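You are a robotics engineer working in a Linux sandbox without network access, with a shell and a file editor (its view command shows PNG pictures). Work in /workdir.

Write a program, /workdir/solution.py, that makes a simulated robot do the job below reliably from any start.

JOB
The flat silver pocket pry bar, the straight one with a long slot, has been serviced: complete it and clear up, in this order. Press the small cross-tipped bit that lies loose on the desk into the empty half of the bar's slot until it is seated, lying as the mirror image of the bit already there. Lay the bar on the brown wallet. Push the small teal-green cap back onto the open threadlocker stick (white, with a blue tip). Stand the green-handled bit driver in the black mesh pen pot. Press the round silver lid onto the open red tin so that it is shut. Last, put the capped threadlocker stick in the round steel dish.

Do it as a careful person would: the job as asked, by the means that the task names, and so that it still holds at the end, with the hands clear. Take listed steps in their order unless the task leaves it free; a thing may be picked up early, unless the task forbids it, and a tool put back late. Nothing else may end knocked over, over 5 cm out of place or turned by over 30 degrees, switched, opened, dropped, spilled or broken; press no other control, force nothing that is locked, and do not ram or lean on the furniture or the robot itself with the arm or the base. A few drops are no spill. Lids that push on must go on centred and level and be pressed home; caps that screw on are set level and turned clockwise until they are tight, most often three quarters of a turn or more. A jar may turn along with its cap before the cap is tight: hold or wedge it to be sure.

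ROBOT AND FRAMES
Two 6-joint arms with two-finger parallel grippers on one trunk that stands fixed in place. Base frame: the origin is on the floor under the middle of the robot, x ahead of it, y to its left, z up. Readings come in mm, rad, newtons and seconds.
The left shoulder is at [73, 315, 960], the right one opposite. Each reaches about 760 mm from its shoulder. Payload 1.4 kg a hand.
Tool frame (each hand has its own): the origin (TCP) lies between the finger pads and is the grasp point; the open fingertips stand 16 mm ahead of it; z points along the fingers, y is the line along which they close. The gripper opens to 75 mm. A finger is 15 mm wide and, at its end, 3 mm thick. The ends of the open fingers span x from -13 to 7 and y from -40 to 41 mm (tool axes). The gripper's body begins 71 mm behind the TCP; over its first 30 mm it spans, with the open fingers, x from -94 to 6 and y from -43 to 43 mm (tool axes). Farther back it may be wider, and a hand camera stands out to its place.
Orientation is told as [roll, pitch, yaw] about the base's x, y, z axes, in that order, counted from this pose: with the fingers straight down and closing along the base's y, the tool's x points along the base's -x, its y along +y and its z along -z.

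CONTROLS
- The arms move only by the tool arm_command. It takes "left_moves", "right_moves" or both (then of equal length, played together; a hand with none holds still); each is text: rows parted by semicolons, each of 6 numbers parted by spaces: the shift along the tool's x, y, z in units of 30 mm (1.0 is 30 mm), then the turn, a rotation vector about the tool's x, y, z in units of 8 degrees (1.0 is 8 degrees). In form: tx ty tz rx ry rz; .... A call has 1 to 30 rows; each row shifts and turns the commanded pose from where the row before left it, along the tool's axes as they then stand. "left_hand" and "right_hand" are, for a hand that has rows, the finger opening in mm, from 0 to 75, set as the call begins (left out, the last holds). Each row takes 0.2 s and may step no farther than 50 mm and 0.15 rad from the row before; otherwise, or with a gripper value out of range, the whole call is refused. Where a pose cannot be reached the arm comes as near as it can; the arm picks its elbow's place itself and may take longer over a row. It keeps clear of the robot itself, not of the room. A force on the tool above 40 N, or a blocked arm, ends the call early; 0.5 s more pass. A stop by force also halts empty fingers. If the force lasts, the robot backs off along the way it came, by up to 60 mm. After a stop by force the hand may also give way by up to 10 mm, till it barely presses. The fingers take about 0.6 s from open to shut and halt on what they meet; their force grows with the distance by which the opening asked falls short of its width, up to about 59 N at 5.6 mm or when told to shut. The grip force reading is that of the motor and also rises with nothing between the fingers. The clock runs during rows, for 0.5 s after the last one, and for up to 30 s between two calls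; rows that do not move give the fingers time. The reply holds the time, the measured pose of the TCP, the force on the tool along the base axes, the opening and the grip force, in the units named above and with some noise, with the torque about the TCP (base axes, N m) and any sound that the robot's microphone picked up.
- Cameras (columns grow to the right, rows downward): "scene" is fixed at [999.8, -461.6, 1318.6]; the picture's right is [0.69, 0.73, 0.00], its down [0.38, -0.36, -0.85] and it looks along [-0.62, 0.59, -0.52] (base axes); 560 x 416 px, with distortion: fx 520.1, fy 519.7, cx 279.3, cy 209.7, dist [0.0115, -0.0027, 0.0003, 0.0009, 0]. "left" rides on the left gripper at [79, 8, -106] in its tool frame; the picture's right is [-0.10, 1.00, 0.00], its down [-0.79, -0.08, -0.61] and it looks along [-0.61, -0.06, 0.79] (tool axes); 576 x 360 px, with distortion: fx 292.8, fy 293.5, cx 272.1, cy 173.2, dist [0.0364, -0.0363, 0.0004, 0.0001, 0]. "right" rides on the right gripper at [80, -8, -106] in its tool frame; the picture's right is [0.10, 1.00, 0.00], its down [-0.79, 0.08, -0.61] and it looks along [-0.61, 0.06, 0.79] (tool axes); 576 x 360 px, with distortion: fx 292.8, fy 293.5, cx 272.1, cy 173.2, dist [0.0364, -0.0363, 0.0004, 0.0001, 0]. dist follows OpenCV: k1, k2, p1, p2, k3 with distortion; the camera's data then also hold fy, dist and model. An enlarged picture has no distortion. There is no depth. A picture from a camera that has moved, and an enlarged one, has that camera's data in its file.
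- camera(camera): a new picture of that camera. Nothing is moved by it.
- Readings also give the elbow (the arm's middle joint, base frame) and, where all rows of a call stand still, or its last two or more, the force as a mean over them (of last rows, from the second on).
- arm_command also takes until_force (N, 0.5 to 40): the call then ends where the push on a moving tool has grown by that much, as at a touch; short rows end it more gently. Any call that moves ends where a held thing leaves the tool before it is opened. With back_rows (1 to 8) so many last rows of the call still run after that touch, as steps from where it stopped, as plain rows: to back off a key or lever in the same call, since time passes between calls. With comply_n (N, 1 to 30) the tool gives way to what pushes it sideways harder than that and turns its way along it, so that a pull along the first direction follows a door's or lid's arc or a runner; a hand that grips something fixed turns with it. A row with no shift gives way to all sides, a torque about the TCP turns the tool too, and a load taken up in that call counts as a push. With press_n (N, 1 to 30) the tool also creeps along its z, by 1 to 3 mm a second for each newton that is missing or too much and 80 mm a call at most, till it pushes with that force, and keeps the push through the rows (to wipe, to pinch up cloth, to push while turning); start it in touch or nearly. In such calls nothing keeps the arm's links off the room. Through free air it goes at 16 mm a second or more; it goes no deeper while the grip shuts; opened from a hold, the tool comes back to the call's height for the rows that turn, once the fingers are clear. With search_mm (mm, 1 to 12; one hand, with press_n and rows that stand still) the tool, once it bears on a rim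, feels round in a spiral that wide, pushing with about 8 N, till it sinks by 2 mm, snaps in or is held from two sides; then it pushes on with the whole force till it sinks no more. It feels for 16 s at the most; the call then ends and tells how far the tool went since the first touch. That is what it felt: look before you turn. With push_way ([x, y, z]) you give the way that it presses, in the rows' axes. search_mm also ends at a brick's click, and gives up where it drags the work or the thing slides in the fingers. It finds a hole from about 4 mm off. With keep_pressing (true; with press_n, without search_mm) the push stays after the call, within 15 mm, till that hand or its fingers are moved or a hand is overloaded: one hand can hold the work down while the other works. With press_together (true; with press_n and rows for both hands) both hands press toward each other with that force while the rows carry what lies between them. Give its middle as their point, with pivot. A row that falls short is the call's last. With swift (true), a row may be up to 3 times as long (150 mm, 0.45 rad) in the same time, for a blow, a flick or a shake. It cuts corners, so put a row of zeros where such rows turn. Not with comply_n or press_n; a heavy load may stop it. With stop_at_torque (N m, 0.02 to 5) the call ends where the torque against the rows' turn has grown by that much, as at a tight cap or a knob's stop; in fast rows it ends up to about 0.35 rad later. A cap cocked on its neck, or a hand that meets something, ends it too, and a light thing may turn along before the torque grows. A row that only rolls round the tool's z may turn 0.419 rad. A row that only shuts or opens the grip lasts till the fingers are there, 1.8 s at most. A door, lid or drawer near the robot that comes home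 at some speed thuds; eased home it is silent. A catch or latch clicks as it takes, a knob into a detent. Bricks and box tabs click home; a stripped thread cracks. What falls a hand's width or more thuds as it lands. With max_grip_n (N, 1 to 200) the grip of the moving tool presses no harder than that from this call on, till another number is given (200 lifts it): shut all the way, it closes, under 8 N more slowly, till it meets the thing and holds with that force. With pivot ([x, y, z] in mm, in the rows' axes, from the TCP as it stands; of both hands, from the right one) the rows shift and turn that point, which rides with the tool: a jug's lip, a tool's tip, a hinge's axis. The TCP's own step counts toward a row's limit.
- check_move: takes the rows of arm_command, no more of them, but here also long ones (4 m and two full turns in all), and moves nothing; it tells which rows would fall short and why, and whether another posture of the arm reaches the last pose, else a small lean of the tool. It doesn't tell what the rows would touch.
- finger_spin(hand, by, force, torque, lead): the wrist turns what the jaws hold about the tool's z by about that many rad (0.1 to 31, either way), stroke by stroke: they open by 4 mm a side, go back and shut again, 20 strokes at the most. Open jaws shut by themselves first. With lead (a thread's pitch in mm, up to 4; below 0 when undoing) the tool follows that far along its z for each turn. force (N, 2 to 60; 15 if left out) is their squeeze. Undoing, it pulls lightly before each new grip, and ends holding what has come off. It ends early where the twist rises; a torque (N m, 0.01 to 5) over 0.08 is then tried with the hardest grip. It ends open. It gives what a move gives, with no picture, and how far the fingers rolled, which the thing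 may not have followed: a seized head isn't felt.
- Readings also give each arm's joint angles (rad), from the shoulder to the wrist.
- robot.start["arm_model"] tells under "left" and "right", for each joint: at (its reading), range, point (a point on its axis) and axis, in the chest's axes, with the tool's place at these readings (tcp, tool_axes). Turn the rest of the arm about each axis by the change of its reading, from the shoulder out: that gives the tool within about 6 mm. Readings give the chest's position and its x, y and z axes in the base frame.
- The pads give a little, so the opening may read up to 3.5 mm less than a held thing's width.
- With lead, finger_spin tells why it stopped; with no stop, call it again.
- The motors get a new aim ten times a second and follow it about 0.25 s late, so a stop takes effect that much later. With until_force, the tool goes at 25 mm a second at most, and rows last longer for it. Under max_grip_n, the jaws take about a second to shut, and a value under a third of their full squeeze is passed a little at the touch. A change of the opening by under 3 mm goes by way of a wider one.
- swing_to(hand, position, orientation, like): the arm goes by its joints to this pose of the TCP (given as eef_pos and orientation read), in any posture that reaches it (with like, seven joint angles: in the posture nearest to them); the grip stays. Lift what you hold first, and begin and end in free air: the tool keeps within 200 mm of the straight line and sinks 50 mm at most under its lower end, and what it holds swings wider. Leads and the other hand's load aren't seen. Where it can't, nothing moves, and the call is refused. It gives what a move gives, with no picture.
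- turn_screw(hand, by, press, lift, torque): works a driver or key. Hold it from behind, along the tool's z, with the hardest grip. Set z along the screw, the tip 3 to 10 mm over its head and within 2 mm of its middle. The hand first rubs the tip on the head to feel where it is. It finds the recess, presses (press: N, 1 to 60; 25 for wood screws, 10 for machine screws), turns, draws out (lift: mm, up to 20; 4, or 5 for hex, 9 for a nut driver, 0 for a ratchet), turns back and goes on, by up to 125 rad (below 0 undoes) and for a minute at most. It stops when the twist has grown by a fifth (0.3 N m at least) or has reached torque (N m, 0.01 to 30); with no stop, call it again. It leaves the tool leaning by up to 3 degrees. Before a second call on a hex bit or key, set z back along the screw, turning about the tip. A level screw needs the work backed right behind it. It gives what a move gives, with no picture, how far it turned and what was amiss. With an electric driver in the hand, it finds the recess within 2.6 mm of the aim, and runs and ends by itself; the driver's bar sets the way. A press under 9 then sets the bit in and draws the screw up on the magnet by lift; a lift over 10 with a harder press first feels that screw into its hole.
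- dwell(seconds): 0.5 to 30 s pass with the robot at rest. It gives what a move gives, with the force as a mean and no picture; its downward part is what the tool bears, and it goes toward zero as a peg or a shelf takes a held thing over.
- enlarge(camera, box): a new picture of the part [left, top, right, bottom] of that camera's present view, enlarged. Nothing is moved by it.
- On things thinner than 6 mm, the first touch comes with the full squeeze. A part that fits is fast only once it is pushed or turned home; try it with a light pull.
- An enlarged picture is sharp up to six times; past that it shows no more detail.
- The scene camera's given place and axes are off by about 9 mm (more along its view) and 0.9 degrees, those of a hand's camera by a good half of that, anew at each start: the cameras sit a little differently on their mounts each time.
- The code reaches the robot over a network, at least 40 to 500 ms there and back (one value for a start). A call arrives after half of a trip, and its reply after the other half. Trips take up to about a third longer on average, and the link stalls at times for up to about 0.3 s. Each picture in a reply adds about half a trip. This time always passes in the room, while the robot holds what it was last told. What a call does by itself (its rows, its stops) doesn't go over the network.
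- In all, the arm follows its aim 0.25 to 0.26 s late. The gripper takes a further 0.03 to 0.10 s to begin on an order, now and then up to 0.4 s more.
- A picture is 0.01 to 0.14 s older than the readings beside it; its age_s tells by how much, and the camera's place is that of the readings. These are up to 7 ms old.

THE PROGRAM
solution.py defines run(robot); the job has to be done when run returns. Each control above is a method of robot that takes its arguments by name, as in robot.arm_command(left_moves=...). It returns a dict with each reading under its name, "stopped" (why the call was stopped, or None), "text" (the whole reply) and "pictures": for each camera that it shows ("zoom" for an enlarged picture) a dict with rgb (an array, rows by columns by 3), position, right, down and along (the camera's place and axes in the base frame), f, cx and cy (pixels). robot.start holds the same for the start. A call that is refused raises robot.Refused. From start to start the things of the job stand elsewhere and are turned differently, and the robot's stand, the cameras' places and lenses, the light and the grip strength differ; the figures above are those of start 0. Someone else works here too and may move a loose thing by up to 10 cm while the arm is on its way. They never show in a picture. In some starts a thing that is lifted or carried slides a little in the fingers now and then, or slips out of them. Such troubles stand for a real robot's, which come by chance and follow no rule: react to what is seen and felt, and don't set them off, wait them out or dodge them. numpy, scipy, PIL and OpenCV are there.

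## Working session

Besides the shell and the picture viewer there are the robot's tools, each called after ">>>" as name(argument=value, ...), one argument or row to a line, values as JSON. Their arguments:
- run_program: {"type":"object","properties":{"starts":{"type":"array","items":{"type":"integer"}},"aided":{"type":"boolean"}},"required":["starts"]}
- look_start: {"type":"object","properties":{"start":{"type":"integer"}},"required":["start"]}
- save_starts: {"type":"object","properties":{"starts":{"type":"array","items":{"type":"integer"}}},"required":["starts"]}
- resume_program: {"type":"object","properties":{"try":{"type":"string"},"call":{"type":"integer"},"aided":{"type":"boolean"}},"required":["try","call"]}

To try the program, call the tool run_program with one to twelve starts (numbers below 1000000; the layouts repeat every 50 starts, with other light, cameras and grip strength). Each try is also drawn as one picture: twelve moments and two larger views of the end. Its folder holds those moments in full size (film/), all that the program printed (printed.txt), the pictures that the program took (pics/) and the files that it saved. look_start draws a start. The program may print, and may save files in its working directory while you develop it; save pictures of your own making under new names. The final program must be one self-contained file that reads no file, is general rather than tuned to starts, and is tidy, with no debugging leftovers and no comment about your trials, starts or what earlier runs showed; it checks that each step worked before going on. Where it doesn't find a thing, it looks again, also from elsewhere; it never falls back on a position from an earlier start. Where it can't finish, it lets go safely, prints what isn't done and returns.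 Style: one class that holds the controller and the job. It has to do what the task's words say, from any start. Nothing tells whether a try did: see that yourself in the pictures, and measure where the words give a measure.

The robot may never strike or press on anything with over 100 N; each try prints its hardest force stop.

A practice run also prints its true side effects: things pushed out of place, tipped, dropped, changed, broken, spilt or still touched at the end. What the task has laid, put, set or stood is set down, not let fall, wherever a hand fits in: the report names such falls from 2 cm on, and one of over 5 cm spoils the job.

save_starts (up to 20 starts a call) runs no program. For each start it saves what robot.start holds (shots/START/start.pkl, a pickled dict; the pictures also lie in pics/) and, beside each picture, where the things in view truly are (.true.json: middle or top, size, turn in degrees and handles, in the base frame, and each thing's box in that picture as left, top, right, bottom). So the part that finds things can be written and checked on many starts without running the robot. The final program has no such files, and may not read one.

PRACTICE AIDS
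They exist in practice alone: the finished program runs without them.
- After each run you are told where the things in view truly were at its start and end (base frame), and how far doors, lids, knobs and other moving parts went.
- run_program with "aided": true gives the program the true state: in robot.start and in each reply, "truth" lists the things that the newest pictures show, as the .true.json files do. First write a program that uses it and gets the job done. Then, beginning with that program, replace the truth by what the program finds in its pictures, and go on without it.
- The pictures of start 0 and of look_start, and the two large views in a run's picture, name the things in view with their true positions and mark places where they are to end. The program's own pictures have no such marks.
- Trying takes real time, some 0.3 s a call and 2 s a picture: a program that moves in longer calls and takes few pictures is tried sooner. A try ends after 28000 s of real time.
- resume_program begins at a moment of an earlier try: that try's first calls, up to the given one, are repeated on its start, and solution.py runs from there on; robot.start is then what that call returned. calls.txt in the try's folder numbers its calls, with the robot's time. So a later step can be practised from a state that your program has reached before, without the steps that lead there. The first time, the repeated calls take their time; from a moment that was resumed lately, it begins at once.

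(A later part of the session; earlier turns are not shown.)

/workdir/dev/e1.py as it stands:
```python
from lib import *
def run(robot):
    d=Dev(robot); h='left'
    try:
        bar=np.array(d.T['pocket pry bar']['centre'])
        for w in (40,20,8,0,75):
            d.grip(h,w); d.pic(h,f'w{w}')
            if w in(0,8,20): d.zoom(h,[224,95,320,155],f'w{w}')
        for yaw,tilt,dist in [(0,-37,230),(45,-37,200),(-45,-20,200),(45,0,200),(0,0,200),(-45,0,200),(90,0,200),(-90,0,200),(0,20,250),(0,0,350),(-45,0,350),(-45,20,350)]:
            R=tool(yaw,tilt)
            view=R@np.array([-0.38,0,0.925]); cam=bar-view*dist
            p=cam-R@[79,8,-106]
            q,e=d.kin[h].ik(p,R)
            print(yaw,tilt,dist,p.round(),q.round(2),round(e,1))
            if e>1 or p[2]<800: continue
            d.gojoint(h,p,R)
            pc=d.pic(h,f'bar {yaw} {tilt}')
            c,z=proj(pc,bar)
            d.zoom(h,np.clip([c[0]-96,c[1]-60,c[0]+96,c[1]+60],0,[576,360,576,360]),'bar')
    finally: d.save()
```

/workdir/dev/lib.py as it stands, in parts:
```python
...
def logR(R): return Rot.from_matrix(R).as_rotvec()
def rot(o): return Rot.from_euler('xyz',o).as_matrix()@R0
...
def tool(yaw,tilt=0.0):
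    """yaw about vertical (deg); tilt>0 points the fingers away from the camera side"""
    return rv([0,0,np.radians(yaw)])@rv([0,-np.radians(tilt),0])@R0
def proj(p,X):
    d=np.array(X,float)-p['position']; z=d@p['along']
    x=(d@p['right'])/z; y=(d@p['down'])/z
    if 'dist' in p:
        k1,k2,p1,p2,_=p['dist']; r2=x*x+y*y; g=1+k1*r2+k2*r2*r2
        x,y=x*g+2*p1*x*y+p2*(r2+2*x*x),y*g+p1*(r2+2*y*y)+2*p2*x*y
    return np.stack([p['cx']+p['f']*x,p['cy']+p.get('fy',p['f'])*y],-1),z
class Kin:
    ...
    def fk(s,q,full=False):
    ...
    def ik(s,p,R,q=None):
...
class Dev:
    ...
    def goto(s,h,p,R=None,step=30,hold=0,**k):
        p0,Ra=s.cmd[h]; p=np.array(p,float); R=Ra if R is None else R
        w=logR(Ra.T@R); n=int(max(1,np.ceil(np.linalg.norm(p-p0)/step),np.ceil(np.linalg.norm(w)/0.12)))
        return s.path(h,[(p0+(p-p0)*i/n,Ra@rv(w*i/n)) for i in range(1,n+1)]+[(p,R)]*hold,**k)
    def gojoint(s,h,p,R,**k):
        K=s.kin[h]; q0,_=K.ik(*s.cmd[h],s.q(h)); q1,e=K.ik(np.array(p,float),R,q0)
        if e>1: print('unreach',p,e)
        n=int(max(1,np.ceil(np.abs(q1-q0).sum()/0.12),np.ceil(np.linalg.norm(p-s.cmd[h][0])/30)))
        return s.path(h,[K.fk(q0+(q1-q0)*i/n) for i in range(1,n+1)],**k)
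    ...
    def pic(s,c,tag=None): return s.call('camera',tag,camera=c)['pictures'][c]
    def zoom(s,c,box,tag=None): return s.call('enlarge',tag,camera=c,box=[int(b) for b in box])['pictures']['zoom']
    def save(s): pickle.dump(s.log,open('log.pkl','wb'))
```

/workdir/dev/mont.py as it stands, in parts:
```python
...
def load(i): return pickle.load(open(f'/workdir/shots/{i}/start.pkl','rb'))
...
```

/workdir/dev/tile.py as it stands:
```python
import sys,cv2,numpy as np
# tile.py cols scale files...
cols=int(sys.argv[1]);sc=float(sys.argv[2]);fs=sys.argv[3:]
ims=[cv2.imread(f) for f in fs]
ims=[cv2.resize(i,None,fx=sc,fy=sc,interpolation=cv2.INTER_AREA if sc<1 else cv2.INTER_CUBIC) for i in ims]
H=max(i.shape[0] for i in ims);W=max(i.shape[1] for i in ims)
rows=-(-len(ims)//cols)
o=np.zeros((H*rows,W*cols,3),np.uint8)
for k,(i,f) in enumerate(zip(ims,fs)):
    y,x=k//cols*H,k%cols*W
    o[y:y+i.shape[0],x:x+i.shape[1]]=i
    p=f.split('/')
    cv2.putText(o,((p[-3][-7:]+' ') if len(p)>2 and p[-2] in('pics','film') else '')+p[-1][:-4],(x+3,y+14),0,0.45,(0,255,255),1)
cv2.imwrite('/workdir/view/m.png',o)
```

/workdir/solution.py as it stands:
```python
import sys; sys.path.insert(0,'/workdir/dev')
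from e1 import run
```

View /workdir/view/m.png

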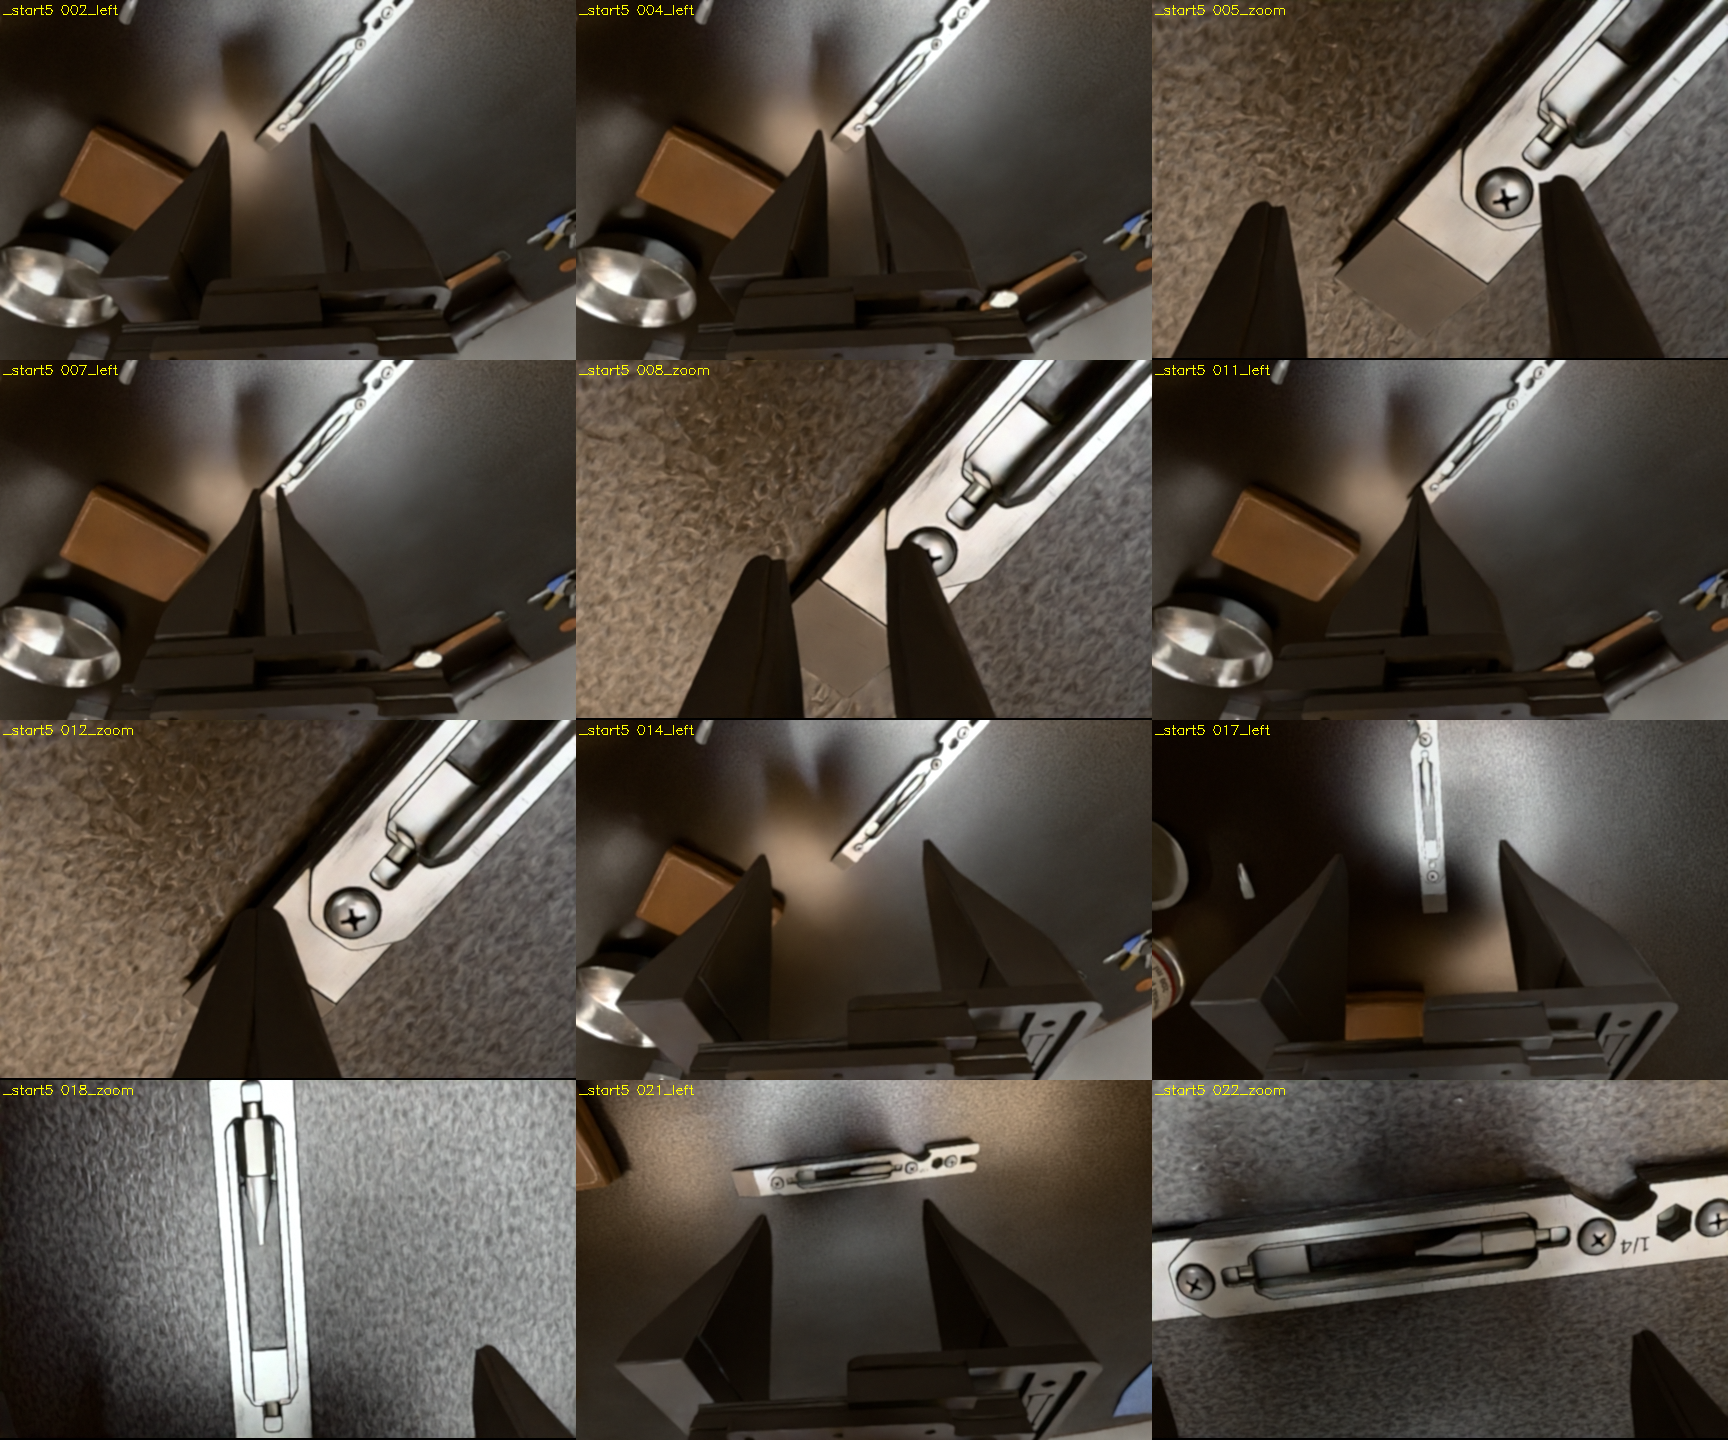

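```bash
cd /workdir; cat > dev/a1.py <<'E'
from lib import *
import sys
from scipy.optimize import least_squares
np.set_printoptions(precision=2,suppress=True,linewidth=200)
L=pickle.load(open(sys.argv[1]+'/log.pkl','rb'))
K=Kin(L[0][2],'left')
print(L[5][2]['truth'][:2], L[5][2].keys())
for n,k,r,cmd in L:
    if n=='arm_command':
        q=np.array(r['left_joint angles'])[J]; p,R=K.fk(q); qc,e=K.ik(*cmd['left'],q)
        pm,Rm=np.array(r['left_eef_pos']),rot(r['left_orientation'])
        print('fk err',p-pm,np.degrees(logR(R@Rm.T)),'cmd-meas',cmd['left'][0]-pm,'dq deg',np.degrees(qc-q),r['left_wrist_force'],r['left_width'])
    if n=='camera':
        pc=r['pictures']['left']; 
        print('   cam in tool',Rm.T@(pc['position']-pm),Rm.T@pc['along'],Rm.T@pc['right'],[ (t['name'],t.get('box')) for t in r['truth']][:3])
E
cd dev; python3 a1.py ../runs/004_start5 | cut -c1-330
```

```text
[{'name': 'pocket pry bar', 'centre': [412.0, 341.0, 764.0], 'size': [156.0, 18.0, 7.0], 'yaw': -47.0, 'tilt': 0, 'foot_top_z': [760.0, 767.0]}, {'name': 'wallet', 'centre': [491.0, 156.0, 769.0], 'size': [110.0, 92.0, 18.0], 'yaw': 43.0, 'tilt': 0, 'foot_top_z': [760.0, 778.0]}] dict_keys(['stopped', 'text', '6.00 times; it has
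fk err [-0.09  0.06  0.05] [-0.04 -0.03  0.05] cmd-meas [-0.1  0.3  0. ] dq deg [-0.01  0.03 -0.03  0.03  0.04 -0.06] [0.6, -0.1, 0.0] 40.4
   cam in tool [  79.14    7.86 -106.82] [-0.61 -0.06  0.79] [-0.1  1.   0. ] [('pocket pry bar', None), ('wallet', None), ('threadlocker stick', None)]
fk err [-0.09  0.16  0.05] [-0.04 -0.03  0.05] cmd-meas [-0.1  0.4  0. ] dq deg [-0.01  0.03 -0.03  0.03  0.04 -0.06] [0.5, -0.8, 0.0] 19.9
   cam in tool [  79.14    7.86 -106.82] [-0.61 -0.06  0.79] [-0.1  1.   0. ] [('pocket pry bar', None), ('wallet', None), ('threadlocker stick', None)]
fk err [-0.09  0.16  0.05] [-0.04 -0.03  0.05] cmd-meas [-0.1  0.4  0. ] dq deg [-0.01  0.03 -0.03  0.03  0.04 -0.06] [-0.6, 0.5, 0.2] 8.0
   cam in tool [  79.14    7.86 -106.82] [-0.61 -0.06  0.79] [-0.1  1.   0. ] [('pocket pry bar', None), ('wallet', None), ('threadlocker stick', None)]
fk err [-0.09  0.16  0.05] [-0.04 -0.03  0.05] cmd-meas [-0.1  0.4  0. ] dq deg [-0.01  0.03 -0.03  0.03  0.04 -0.06] [0.6, -0.3, 0.8] 0.0
   cam in tool [  79.14    7.86 -106.82] [-0.61 -0.06  0.79] [-0.1  1.   0. ] [('pocket pry bar', None), ('wallet', None), ('threadlocker stick', None)]
fk err [-0.09  0.16  0.05] [-0.04 -0.03  0.05] cmd-meas [-0.1  0.4  0. ] dq deg [-0.01  0.03 -0.03  0.03  0.04 -0.06] [-0.6, -0.1, -0.7] 74.6
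   cam in tool [  79.14    7.86 -106.82] [-0.61 -0.06  0.79] [-0.1  1.   0. ] [('pocket pry bar', None), ('wallet', None), ('threadlocker stick', None)]
fk err [-0.39 -0.5  -0.35] [ 0.07  0.06 -0.11] cmd-meas [ 0.94  0.54 -1.29] dq deg [ 0.1   0.66 -0.71  0.43  0.51 -0.67] [-6.0, 1.3, 0.2] 74.6
   cam in tool [  78.91    7.72 -106.7 ] [-0.61 -0.06  0.79] [-0.1  1.  -0. ] [('pocket pry bar', None), ('wallet', None), ('threadlocker stick', None)]
fk err [-0.36 -0.3  -0.34] [-0.03  0.15 -0.06] cmd-meas [0.98 0.66 2.9 ] dq deg [-0.28 -0.66  0.2  -0.25 -0.3   0.26] [8.0, 1.2, -1.0] 74.6
   cam in tool [  79.29    7.27 -107.04] [-0.61 -0.06  0.79] [-0.1  1.   0. ] [('pocket pry bar', None), ('wallet', None), ('threadlocker stick', None)]
fk err [0.38 0.62 0.1 ] [ 0.12 -0.15  0.05] cmd-meas [ 1.5 -0.4 -0.4] dq deg [ 0.19  0.17 -0.18 -0.08 -0.02 -0.15] [-1.6, 0.1, -1.1] 74.6
   cam in tool [  78.89    7.88 -106.6 ] [-0.61 -0.06  0.79] [-0.1  1.  -0. ] [('pocket pry bar', None), ('wallet', None), ('threadlocker stick', None)]
fk err [ 0.23 -0.06  0.03] [-0.02 -0.05 -0.01] cmd-meas [ 0.46 -0.08  3.  ] dq deg [ 0.08 -0.79  0.44 -0.24  0.1  -0.34] [-0.2, -0.5, -0.7] 74.6
   cam in tool [  78.75    8.1  -106.53] [-0.61 -0.06  0.79] [-0.1  1.  -0. ] [('pocket pry bar', None), ('wallet', None), ('threadlocker stick', None)]
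fk err [-0.37 -0.14 -0.43] [-0.07  0.04  0.05] cmd-meas [1.1 0.8 4. ] dq deg [-0.06 -0.69 -0.11  0.19  0.1   0.45] [3.2, 0.5, -0.4] 74.6
   cam in tool [  79.79    7.28 -106.9 ] [-0.61 -0.06  0.79] [-0.1  1.  -0. ] [('pocket pry bar', None), ('wallet', None), ('threadlocker stick', None)]
fk err [-0.2   0.45 -0.42] [ 0.02  0.03 -0.01] cmd-meas [ 1.8 -0.5  2.6] dq deg [ 0.2  -0.31 -0.32  0.2   0.1  -0.07] [3.2, 1.1, 1.3] 74.6
   cam in tool [  79.24    8.23 -106.82] [-0.61 -0.06  0.79] [-0.1  1.   0. ] [('pocket pry bar', None), ('wallet', None), ('threadlocker stick', None)]
fk err [-0.29 -0.35 -0.19] [ 0.05  0.09 -0.04] cmd-meas [-0.27  0.7   0.22] dq deg [-0.35 -0.4   0.4  -0.47 -0.2   0.23] [1.7, 0.6, 1.1] 74.6
   cam in tool [  78.71    6.93 -106.76] [-0.61 -0.06  0.79] [-0.1  1.  -0. ] [('pocket pry bar', None), ('wallet', None), ('threadlocker stick', None)]
fk err [ 0.01 -0.28  0.01] [ 0.05 -0.06 -0.12] cmd-meas [ 1.1  -0.3  -1.25] dq deg [ 0.15  0.54 -0.34  0.12  0.27  0.16] [-8.3, -0.5, -4.1] 74.6
   cam in tool [  79.15    7.42 -107.34] [-0.61 -0.06  0.79] [-0.1  1.  -0. ] [('pocket pry bar', None), ('wallet', None), ('threadlocker stick', None)]
fk err [ 0.03 -0.17 -0.41] [-0.02  0.09 -0.01] cmd-meas [-0.94  0.73  0.05] dq deg [-0.14 -0.18  0.14  0.02  0.1   0.08] [5.0, -0.6, 2.0] 74.6
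   cam in tool [  78.87    8.06 -106.66] [-0.61 -0.06  0.79] [-0.1  1.  -0. ] [('pocket pry bar', None), ('wallet', None), ('threadlocker stick', None)]
fk err [-0.24 -0.26 -0.34] [-0.03 -0.02 -0.03] cmd-meas [0.3  0.79 1.45] dq deg [-0.35 -0.28 -0.08 -0.07 -0.38 -0.24] [1.7, -1.1, -0.2] 74.6
   cam in tool [  79.1     7.75 -106.32] [-0.61 -0.06  0.79] [-0.1  1.  -0. ] [('pocket pry bar', None), ('wallet', None), ('threadlocker stick', None)]
```

```bash
cd /workdir; ls runs/004_start5/pics | head -8; python3 - <<'E'
import json,numpy as np,collections
D=collections.defaultdict(list)
for i in range(40):
    th={}
    for c in ['scene','left','right']:
        for t in json.load(open(f'/workdir/shots/{i}/pics/000_{c}.true.json'))['things']: th[t['name']]=t
    b=th['pocket pry bar']; a=np.radians(b['yaw']); u=np.array([np.cos(a),np.sin(a)]); v=np.array([-u[1],u[0]])
    for n in ['socket-end screw','notch screw','tip-end screw','flat bit','pry bar cover plate','cross bit']:
        if n in th:
            d=np.array(th[n]['centre'][:2])-b['centre'][:2]; D[n].append([d@u,d@v])
for n,l in D.items(): print(n,len(l),np.mean(l,0).round(2),np.std(l,0).round(2))
E
cat > dev/e2.py <<'E'
from lib import *
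def aim(d,h,X,yaw,tilt,dist,ray=(-0.38,0,0.925)):
    R=tool(yaw,tilt); cam=np.array(X)-R@np.array(ray)*dist
    p=cam-R@[79,8 if h=='left' else -8,-106]
    return p,R,d.kin[h].ik(p,R)[1]<1
def run(robot):
    d=Dev(robot)
    try:
        for h,names in (('left',['cross bit','tin lid','lever-lid tin','wallet']),('right',['threadlocker cap','threadlocker stick','magnetic bit handle','pen pot','steel parts dish'])):
            home=d.cmd[h]
            d.goto(h,home[0]+[-30,0,70])
            for n in names:
                X=np.array(d.T[n]['centre']); b=d.kin[h].pt[0]
                yaw=np.degrees(np.arctan2(X[1]-b[1],X[0]-b[0]))
                for tilt,dist in ((0,290),(20,330)):
                    p,R,ok=aim(d,h,X,yaw,tilt,dist)
                    while p[2]<900: dist+=10; p,R,ok=aim(d,h,X,yaw,tilt,dist)
                    if not ok: print('skip',n,tilt); continue
                    d.gojoint(h,p,R)
                    pc=d.pic(h,n); c,z=proj(pc,X)
                    r=max(48,max(d.T[n]['size'])*0.5/z*293*1.6+25)
                    d.zoom(h,np.clip([c[0]-r,c[1]-r/1.6,c[0]+r,c[1]+r/1.6],0,[576,360,576,360]),n)
            d.gojoint(h,home[0]+[-30,0,70],home[1])
    finally: d.save()
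E
sed -i 's/e1/e2/' solution.py
```

```text
000_left.json
000_left.png
000_right.json
000_right.png
000_scene.json
000_scene.png
002_left.json
002_left.png
flat bit 34 [-11.03  -0.09] [0.32 0.4 ]
pry bar cover plate 40 [-12.06  -0.17] [0.52 0.34]
cross bit 40 [  44.78 -139.02] [0.36 0.65]
socket-end screw 23 [-61.25   0.17] [0.4  0.38]
notch screw 21 [-36.48   0.81] [0.56 0.27]
tip-end screw 20 [48.79 -0.24] [0.35 0.3 ]
```

>>> run_program(
  starts=[5],
  aided=true,
)

```text
start 5: the program ran to its end; ended at 72 s after 49 calls; force stops 0; side effects: none; picture: runs/005_start5/film.png
truly, at the start (base frame, mm): pocket pry bar middle [412.0, 341.0, 764.0], turned -47.0 degrees; wallet middle [491.0, 156.0, 769.0], turned 43.0 degrees; threadlocker stick middle [431.0, -137.0, 794.0], turned -91.0 degrees; magnetic bit handle middle [370.0, -69.0, 771.0], turned 139.0 degrees; pen pot middle [606.0, -231.0, 809.0], turned -53.0 degrees; lever-lid tin middle [309.0, 84.0, 789.0], turned 139.0 degrees; steel parts dish middle [591.0, 24.0, 781.0], turned 42.0 degrees; tip-end screw middle [445.0, 305.0, 767.0], turned -47.0 degrees; pry bar cover plate middle [403.0, 350.0, 768.0], turned -47.0 degrees; flat bit middle [404.0, 349.0, 766.0], turned -47.0 degrees; notch screw middle [387.0, 368.0, 767.0], turned -47.0 degrees; socket-end screw middle [370.0, 386.0, 767.0], turned -47.0 degrees; cross bit middle [341.0, 214.0, 763.0], turned -45.0 degrees; tin lid middle [276.0, 177.0, 764.0], turned -45.0 degrees; threadlocker cap middle [503.0, -62.0, 772.0], turned -45.0 degrees; wristwatch middle [743.0, 474.0, 765.0], turned -48.0 degrees
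truly, at the end (base frame, mm): pocket pry bar middle [412.0, 341.0, 764.0], turned -47.0 degrees; wallet middle [491.0, 156.0, 769.0], turned 43.0 degrees; threadlocker stick middle [431.0, -137.0, 794.0], turned -91.0 degrees; magnetic bit handle middle [370.0, -69.0, 771.0], turned 139.0 degrees; pen pot middle [606.0, -231.0, 809.0], turned -53.0 degrees; lever-lid tin middle [309.0, 84.0, 789.0], turned 139.0 degrees; steel parts dish middle [591.0, 24.0, 781.0], turned 42.0 degrees; cross bit middle [341.0, 214.0, 763.0], turned -45.0 degrees; pry bar cover plate middle [403.0, 350.0, 768.0], turned -47.0 degrees; tip-end screw middle [445.0, 305.0, 767.0], turned -47.0 degrees; flat bit middle [404.0, 349.0, 766.0], turned -47.0 degrees; tin lid middle [276.0, 177.0, 764.0], turned -45.0 degrees; threadlocker cap middle [503.0, -62.0, 772.0], turned -45.0 degrees
skip threadlocker cap 0
skip pen pot 0
skip steel parts dish 0
```

```bash
cd /workdir; python3 dev/tile.py 3 0.9 $(ls runs/005_start5/pics/*zoom.png)
```

```text
(no output)
```

View /workdir/view/m.png

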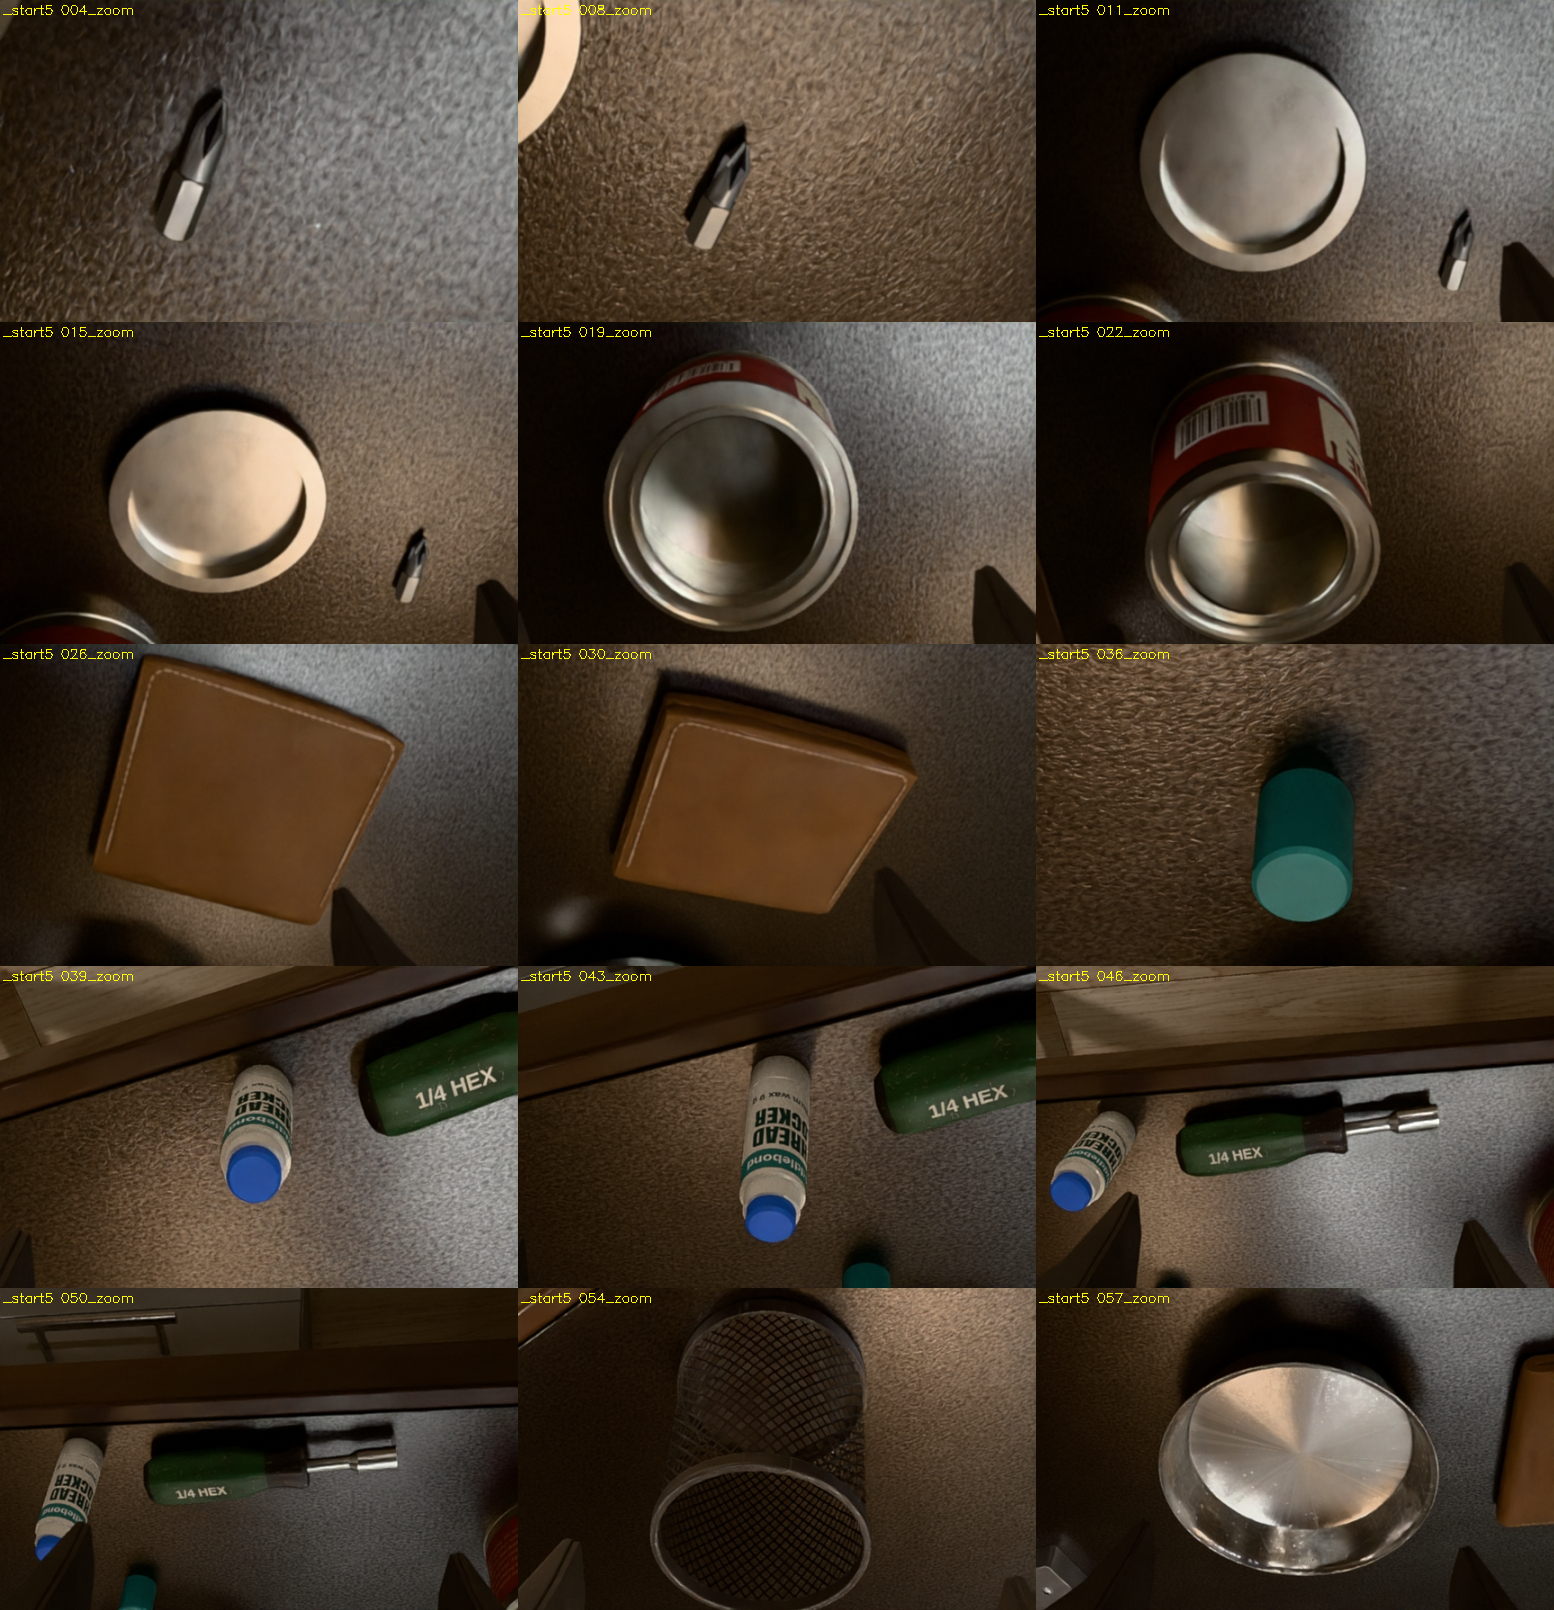

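```bash
cd /workdir; cat > dev/e3.py <<'E'
from lib import *
def run(robot):
    d=Dev(robot); rng=np.random.default_rng(int(abs(robot.start['pictures']['scene']['position'][0])*10))
    try:
        for h,sg in (('left',1),('right',-1)):
            home=d.cmd[h]; b=d.kin[h].pt[0]
            d.goto(h,home[0]+[-30,0,70])
            n=0; poses=[]
            while len(poses)<18:
                az=-sg*rng.uniform(0,55); r=rng.uniform(220,520); z=rng.uniform(900,1060)
                tilt=rng.uniform(-15,35); yaw=az+rng.choice([0,0,1,-1])*rng.uniform(20,90)
                p=np.array([b[0]+r*np.cos(np.radians(az)),b[1]+r*np.sin(np.radians(az)),z]); R=tool(yaw,tilt)
                view=R@[-0.45,0,0.89]; cam=p+R@[79,0,-106]; X=cam+view*(760-cam[2])/view[2]
                if np.linalg.norm(X[:2]-[500,40+60*sg])>170 or p[1]*sg<-60: continue
                q,e=d.kin[h].ik(p,R)
                if e<0.5 and np.all(q>d.kin[h].rng[:,0]+.05) and np.all(q<d.kin[h].rng[:,1]-.05): poses.append((q[5],p,R))
            for _,p,R in sorted(poses,key=lambda t:t[0]):
                d.gojoint(h,p,R); d.pic(h,'wide')
            d.gojoint(h,np.array([300,sg*380,950]),tool(sg*15,0))
    finally: d.save()
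E
sed -i 's/e2/e3/' solution.py
```

```text
(no output)
```

>>> run_program(
  starts=[1,2,3,10],
)

```text
start 1: the program ran to its end; ended at 135 s after 77 calls; force stops 0; side effects: none; picture: runs/006_start1/film.png
truly, at the start (base frame, mm): pocket pry bar middle [475.0, 263.0, 764.0], turned -47.0 degrees; wallet middle [540.0, 106.0, 769.0], turned -45.0 degrees; threadlocker stick middle [498.0, -127.0, 794.0], turned -94.0 degrees; magnetic bit handle middle [530.0, -249.0, 771.0], turned 123.0 degrees; pen pot middle [764.0, -274.0, 809.0], turned -175.0 degrees; lever-lid tin middle [437.0, 3.0, 789.0], turned -152.0 degrees; steel parts dish middle [761.0, -1.0, 781.0], turned 156.0 degrees; socket-end screw middle [434.0, 308.0, 767.0], turned -47.0 degrees; notch screw middle [451.0, 290.0, 767.0], turned -47.0 degrees; pry bar cover plate middle [467.0, 272.0, 768.0], turned -47.0 degrees; flat bit middle [468.0, 271.0, 766.0], turned -47.0 degrees; cross bit middle [404.0, 136.0, 763.0], turned -45.0 degrees; tin lid middle [346.0, 106.0, 764.0], turned -45.0 degrees; threadlocker cap middle [567.0, -140.0, 772.0], turned -45.0 degrees; bunch of keys middle [700.0, 544.0, 763.0], turned -15.0 degrees; vernier calliper middle [70.0, 497.0, 763.0], turned -45.0 degrees
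truly, at the end (base frame, mm): pocket pry bar middle [475.0, 263.0, 764.0], turned -47.0 degrees; wallet middle [540.0, 106.0, 769.0], turned -45.0 degrees; threadlocker stick middle [498.0, -127.0, 794.0], turned -94.0 degrees; magnetic bit handle middle [530.0, -249.0, 771.0], turned 123.0 degrees; pen pot middle [764.0, -274.0, 809.0], turned -175.0 degrees; lever-lid tin middle [437.0, 3.0, 789.0], turned -152.0 degrees; steel parts dish middle [761.0, -1.0, 781.0], turned 156.0 degrees; pry bar cover plate middle [467.0, 272.0, 768.0], turned -47.0 degrees; flat bit middle [468.0, 271.0, 766.0], turned -47.0 degrees; tip-end screw middle [508.0, 227.0, 767.0], turned -47.0 degrees; vernier calliper middle [70.0, 497.0, 763.0], turned -45.0 degrees; cross bit middle [404.0, 136.0, 763.0], turned -45.0 degrees; tin lid middle [346.0, 106.0, 764.0], turned -45.0 degrees; threadlocker cap middle [567.0, -140.0, 772.0], turned -45.0 degrees

start 2: the program ran to its end; ended at 127 s after 78 calls; force stops 0; side effects: none; picture: runs/006_start2/film.png
truly, at the start (base frame, mm): pocket pry bar middle [618.0, 250.0, 764.0], turned -92.0 degrees; wallet middle [487.0, 106.0, 769.0], turned -87.0 degrees; threadlocker stick middle [393.0, 24.0, 794.0], turned -92.0 degrees; magnetic bit handle middle [232.0, 65.0, 771.0], turned -80.0 degrees; pen pot middle [339.0, -214.0, 809.0], turned -104.0 degrees; lever-lid tin middle [352.0, 125.0, 789.0], turned 130.0 degrees; steel parts dish middle [609.0, -93.0, 781.0], turned 95.0 degrees; tin lid middle [320.0, 230.0, 764.0], turned -90.0 degrees; left cross screw middle [526.0, -314.0, 777.0], turned -84.0 degrees; right cross screw middle [529.0, -338.0, 777.0], turned -84.0 degrees; cross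 bit middle [477.0, 210.0, 763.0], turned -90.0 degrees; screw test block middle [530.0, -350.0, 770.0], turned -84.0 degrees; threadlocker cap middle [397.0, -100.0, 772.0], turned -90.0 degrees; pry bar cover plate middle [618.0, 262.0, 768.0], turned -92.0 degrees; flat bit middle [618.0, 261.0, 766.0], turned -92.0 degrees; marker pen middle [590.0, -450.0, 769.0], turned 2.0 degrees
truly, at the end (base frame, mm): pocket pry bar middle [618.0, 250.0, 764.0], turned -92.0 degrees; wallet middle [487.0, 106.0, 769.0], turned -87.0 degrees; threadlocker stick middle [393.0, 24.0, 794.0], turned -92.0 degrees; magnetic bit handle middle [232.0, 65.0, 771.0], turned -80.0 degrees; pen pot middle [339.0, -214.0, 809.0], turned -104.0 degrees; lever-lid tin middle [352.0, 125.0, 789.0], turned 130.0 degrees; steel parts dish middle [609.0, -93.0, 781.0], turned 95.0 degrees; tin lid middle [320.0, 230.0, 764.0], turned -90.0 degrees; left slotted screw middle [531.0, -362.0, 777.0], turned -84.0 degrees; right cross screw middle [529.0, -338.0, 777.0], turned -84.0 degrees; left cross screw middle [526.0, -314.0, 777.0], turned -84.0 degrees; screw test block middle [530.0, -350.0, 770.0], turned -84.0 degrees; cross bit middle [477.0, 210.0, 763.0], turned -90.0 degrees; pencil middle [580.0, -485.0, 764.0], turned -4.0 degrees; threadlocker cap middle [397.0, -100.0, 772.0], turned -90.0 degrees; marker pen middle [590.0, -450.0, 769.0], turned 2.0 degrees

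start 3: the program ran to its end; ended at 160 s after 77 calls; force stops 0; side effects: none; picture: runs/006_start3/film.png
truly, at the start (base frame, mm): pocket pry bar middle [482.0, 340.0, 764.0], turned -47.0 degrees; wallet middle [536.0, 168.0, 769.0], turned -133.0 degrees; threadlocker stick middle [562.0, -121.0, 794.0], turned -33.0 degrees; magnetic bit handle middle [466.0, -68.0, 771.0], turned -24.0 degrees; pen pot middle [718.0, -148.0, 809.0], turned -175.0 degrees; lever-lid tin middle [357.0, 12.0, 789.0], turned -128.0 degrees; steel parts dish middle [664.0, 42.0, 781.0], turned 165.0 degrees; pry bar cover plate middle [473.0, 349.0, 768.0], turned -47.0 degrees; flat bit middle [474.0, 348.0, 766.0], turned -47.0 degrees; socket-end screw middle [440.0, 385.0, 767.0], turned -47.0 degrees; cross bit middle [411.0, 213.0, 763.0], turned -45.0 degrees; tip-end screw middle [515.0, 304.0, 767.0], turned -47.0 degrees; tin lid middle [346.0, 177.0, 764.0], turned -45.0 degrees; threadlocker cap middle [573.0, -63.0, 772.0], turned -45.0 degrees
truly, at the end (base frame, mm): pocket pry bar middle [482.0, 340.0, 764.0], turned -47.0 degrees; wallet middle [536.0, 168.0, 769.0], turned -133.0 degrees; threadlocker stick middle [562.0, -121.0, 794.0], turned -33.0 degrees; magnetic bit handle middle [466.0, -68.0, 771.0], turned -24.0 degrees; pen pot middle [718.0, -148.0, 809.0], turned -175.0 degrees; lever-lid tin middle [357.0, 12.0, 789.0], turned -128.0 degrees; steel parts dish middle [664.0, 42.0, 781.0], turned 165.0 degrees; pry bar cover plate middle [473.0, 349.0, 768.0], turned -47.0 degrees; flat bit middle [474.0, 348.0, 766.0], turned -47.0 degrees; cross bit middle [411.0, 213.0, 763.0], turned -45.0 degrees; tin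 lid middle [346.0, 177.0, 764.0], turned -45.0 degrees; vernier calliper middle [76.0, 574.0, 763.0], turned -45.0 degrees; calliper slide middle [51.0, 616.0, 764.0], slid to -0.0 (shut 0.0, open 100.0)
truly, parts that move: calliper slide slides from 0 (shut) to 100 (open) mm: -0 at the start, -0 to -0 on the way, -0 at the end

start 10: the program ran to its end; ended at 129 s after 77 calls; force stops 0; side effects: none; picture: runs/006_start10/film.png
truly, at the start (base frame, mm): pocket pry bar middle [424.0, 353.0, 764.0], turned -47.0 degrees; wallet middle [451.0, 185.0, 769.0], turned 55.0 degrees; threadlocker stick middle [479.0, 18.0, 794.0], turned 13.0 degrees; magnetic bit handle middle [366.0, -61.0, 771.0], turned 110.0 degrees; pen pot middle [698.0, -117.0, 809.0], turned -22.0 degrees; lever-lid tin middle [392.0, 61.0, 789.0], turned 7.0 degrees; steel parts dish middle [633.0, 69.0, 781.0], turned 120.0 degrees; tip-end screw middle [457.0, 317.0, 767.0], turned -47.0 degrees; pry bar cover plate middle [415.0, 362.0, 768.0], turned -47.0 degrees; flat bit middle [416.0, 361.0, 766.0], turned -47.0 degrees; notch screw middle [399.0, 380.0, 767.0], turned -47.0 degrees; cross bit middle [352.0, 225.0, 763.0], turned -45.0 degrees; socket-end screw middle [382.0, 398.0, 767.0], turned -47.0 degrees; tin lid middle [276.0, 177.0, 764.0], turned -45.0 degrees; threadlocker cap middle [515.0, -51.0, 772.0], turned -45.0 degrees; wristwatch middle [743.0, 474.0, 765.0], turned -48.0 degrees
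truly, at the end (base frame, mm): pocket pry bar middle [424.0, 353.0, 764.0], turned -47.0 degrees; wallet middle [451.0, 185.0, 769.0], turned 55.0 degrees; threadlocker stick middle [479.0, 18.0, 794.0], turned 13.0 degrees; magnetic bit handle middle [366.0, -61.0, 771.0], turned 110.0 degrees; pen pot middle [698.0, -117.0, 809.0], turned -22.0 degrees; lever-lid tin middle [392.0, 61.0, 789.0], turned 7.0 degrees; steel parts dish middle [633.0, 69.0, 781.0], turned 120.0 degrees; pry bar cover plate middle [415.0, 362.0, 768.0], turned -47.0 degrees; flat bit middle [416.0, 361.0, 766.0], turned -47.0 degrees; cross bit middle [352.0, 225.0, 763.0], turned -45.0 degrees; tin lid middle [276.0, 177.0, 764.0], turned -45.0 degrees; vernier calliper middle [17.0, 586.0, 763.0], turned -45.0 degrees; threadlocker cap middle [515.0, -51.0, 772.0], turned -45.0 degrees; calliper slide middle [-8.0, 628.0, 764.0], slid to -0.0 (shut 0.0, open 100.0); bunch of keys middle [629.0, 615.0, 763.0], turned -15.0 degrees
truly, parts that move: calliper slide slides from 0 (shut) to 100 (open) mm: -0 at the start, -0 to -0 on the way, -0 at the end
```

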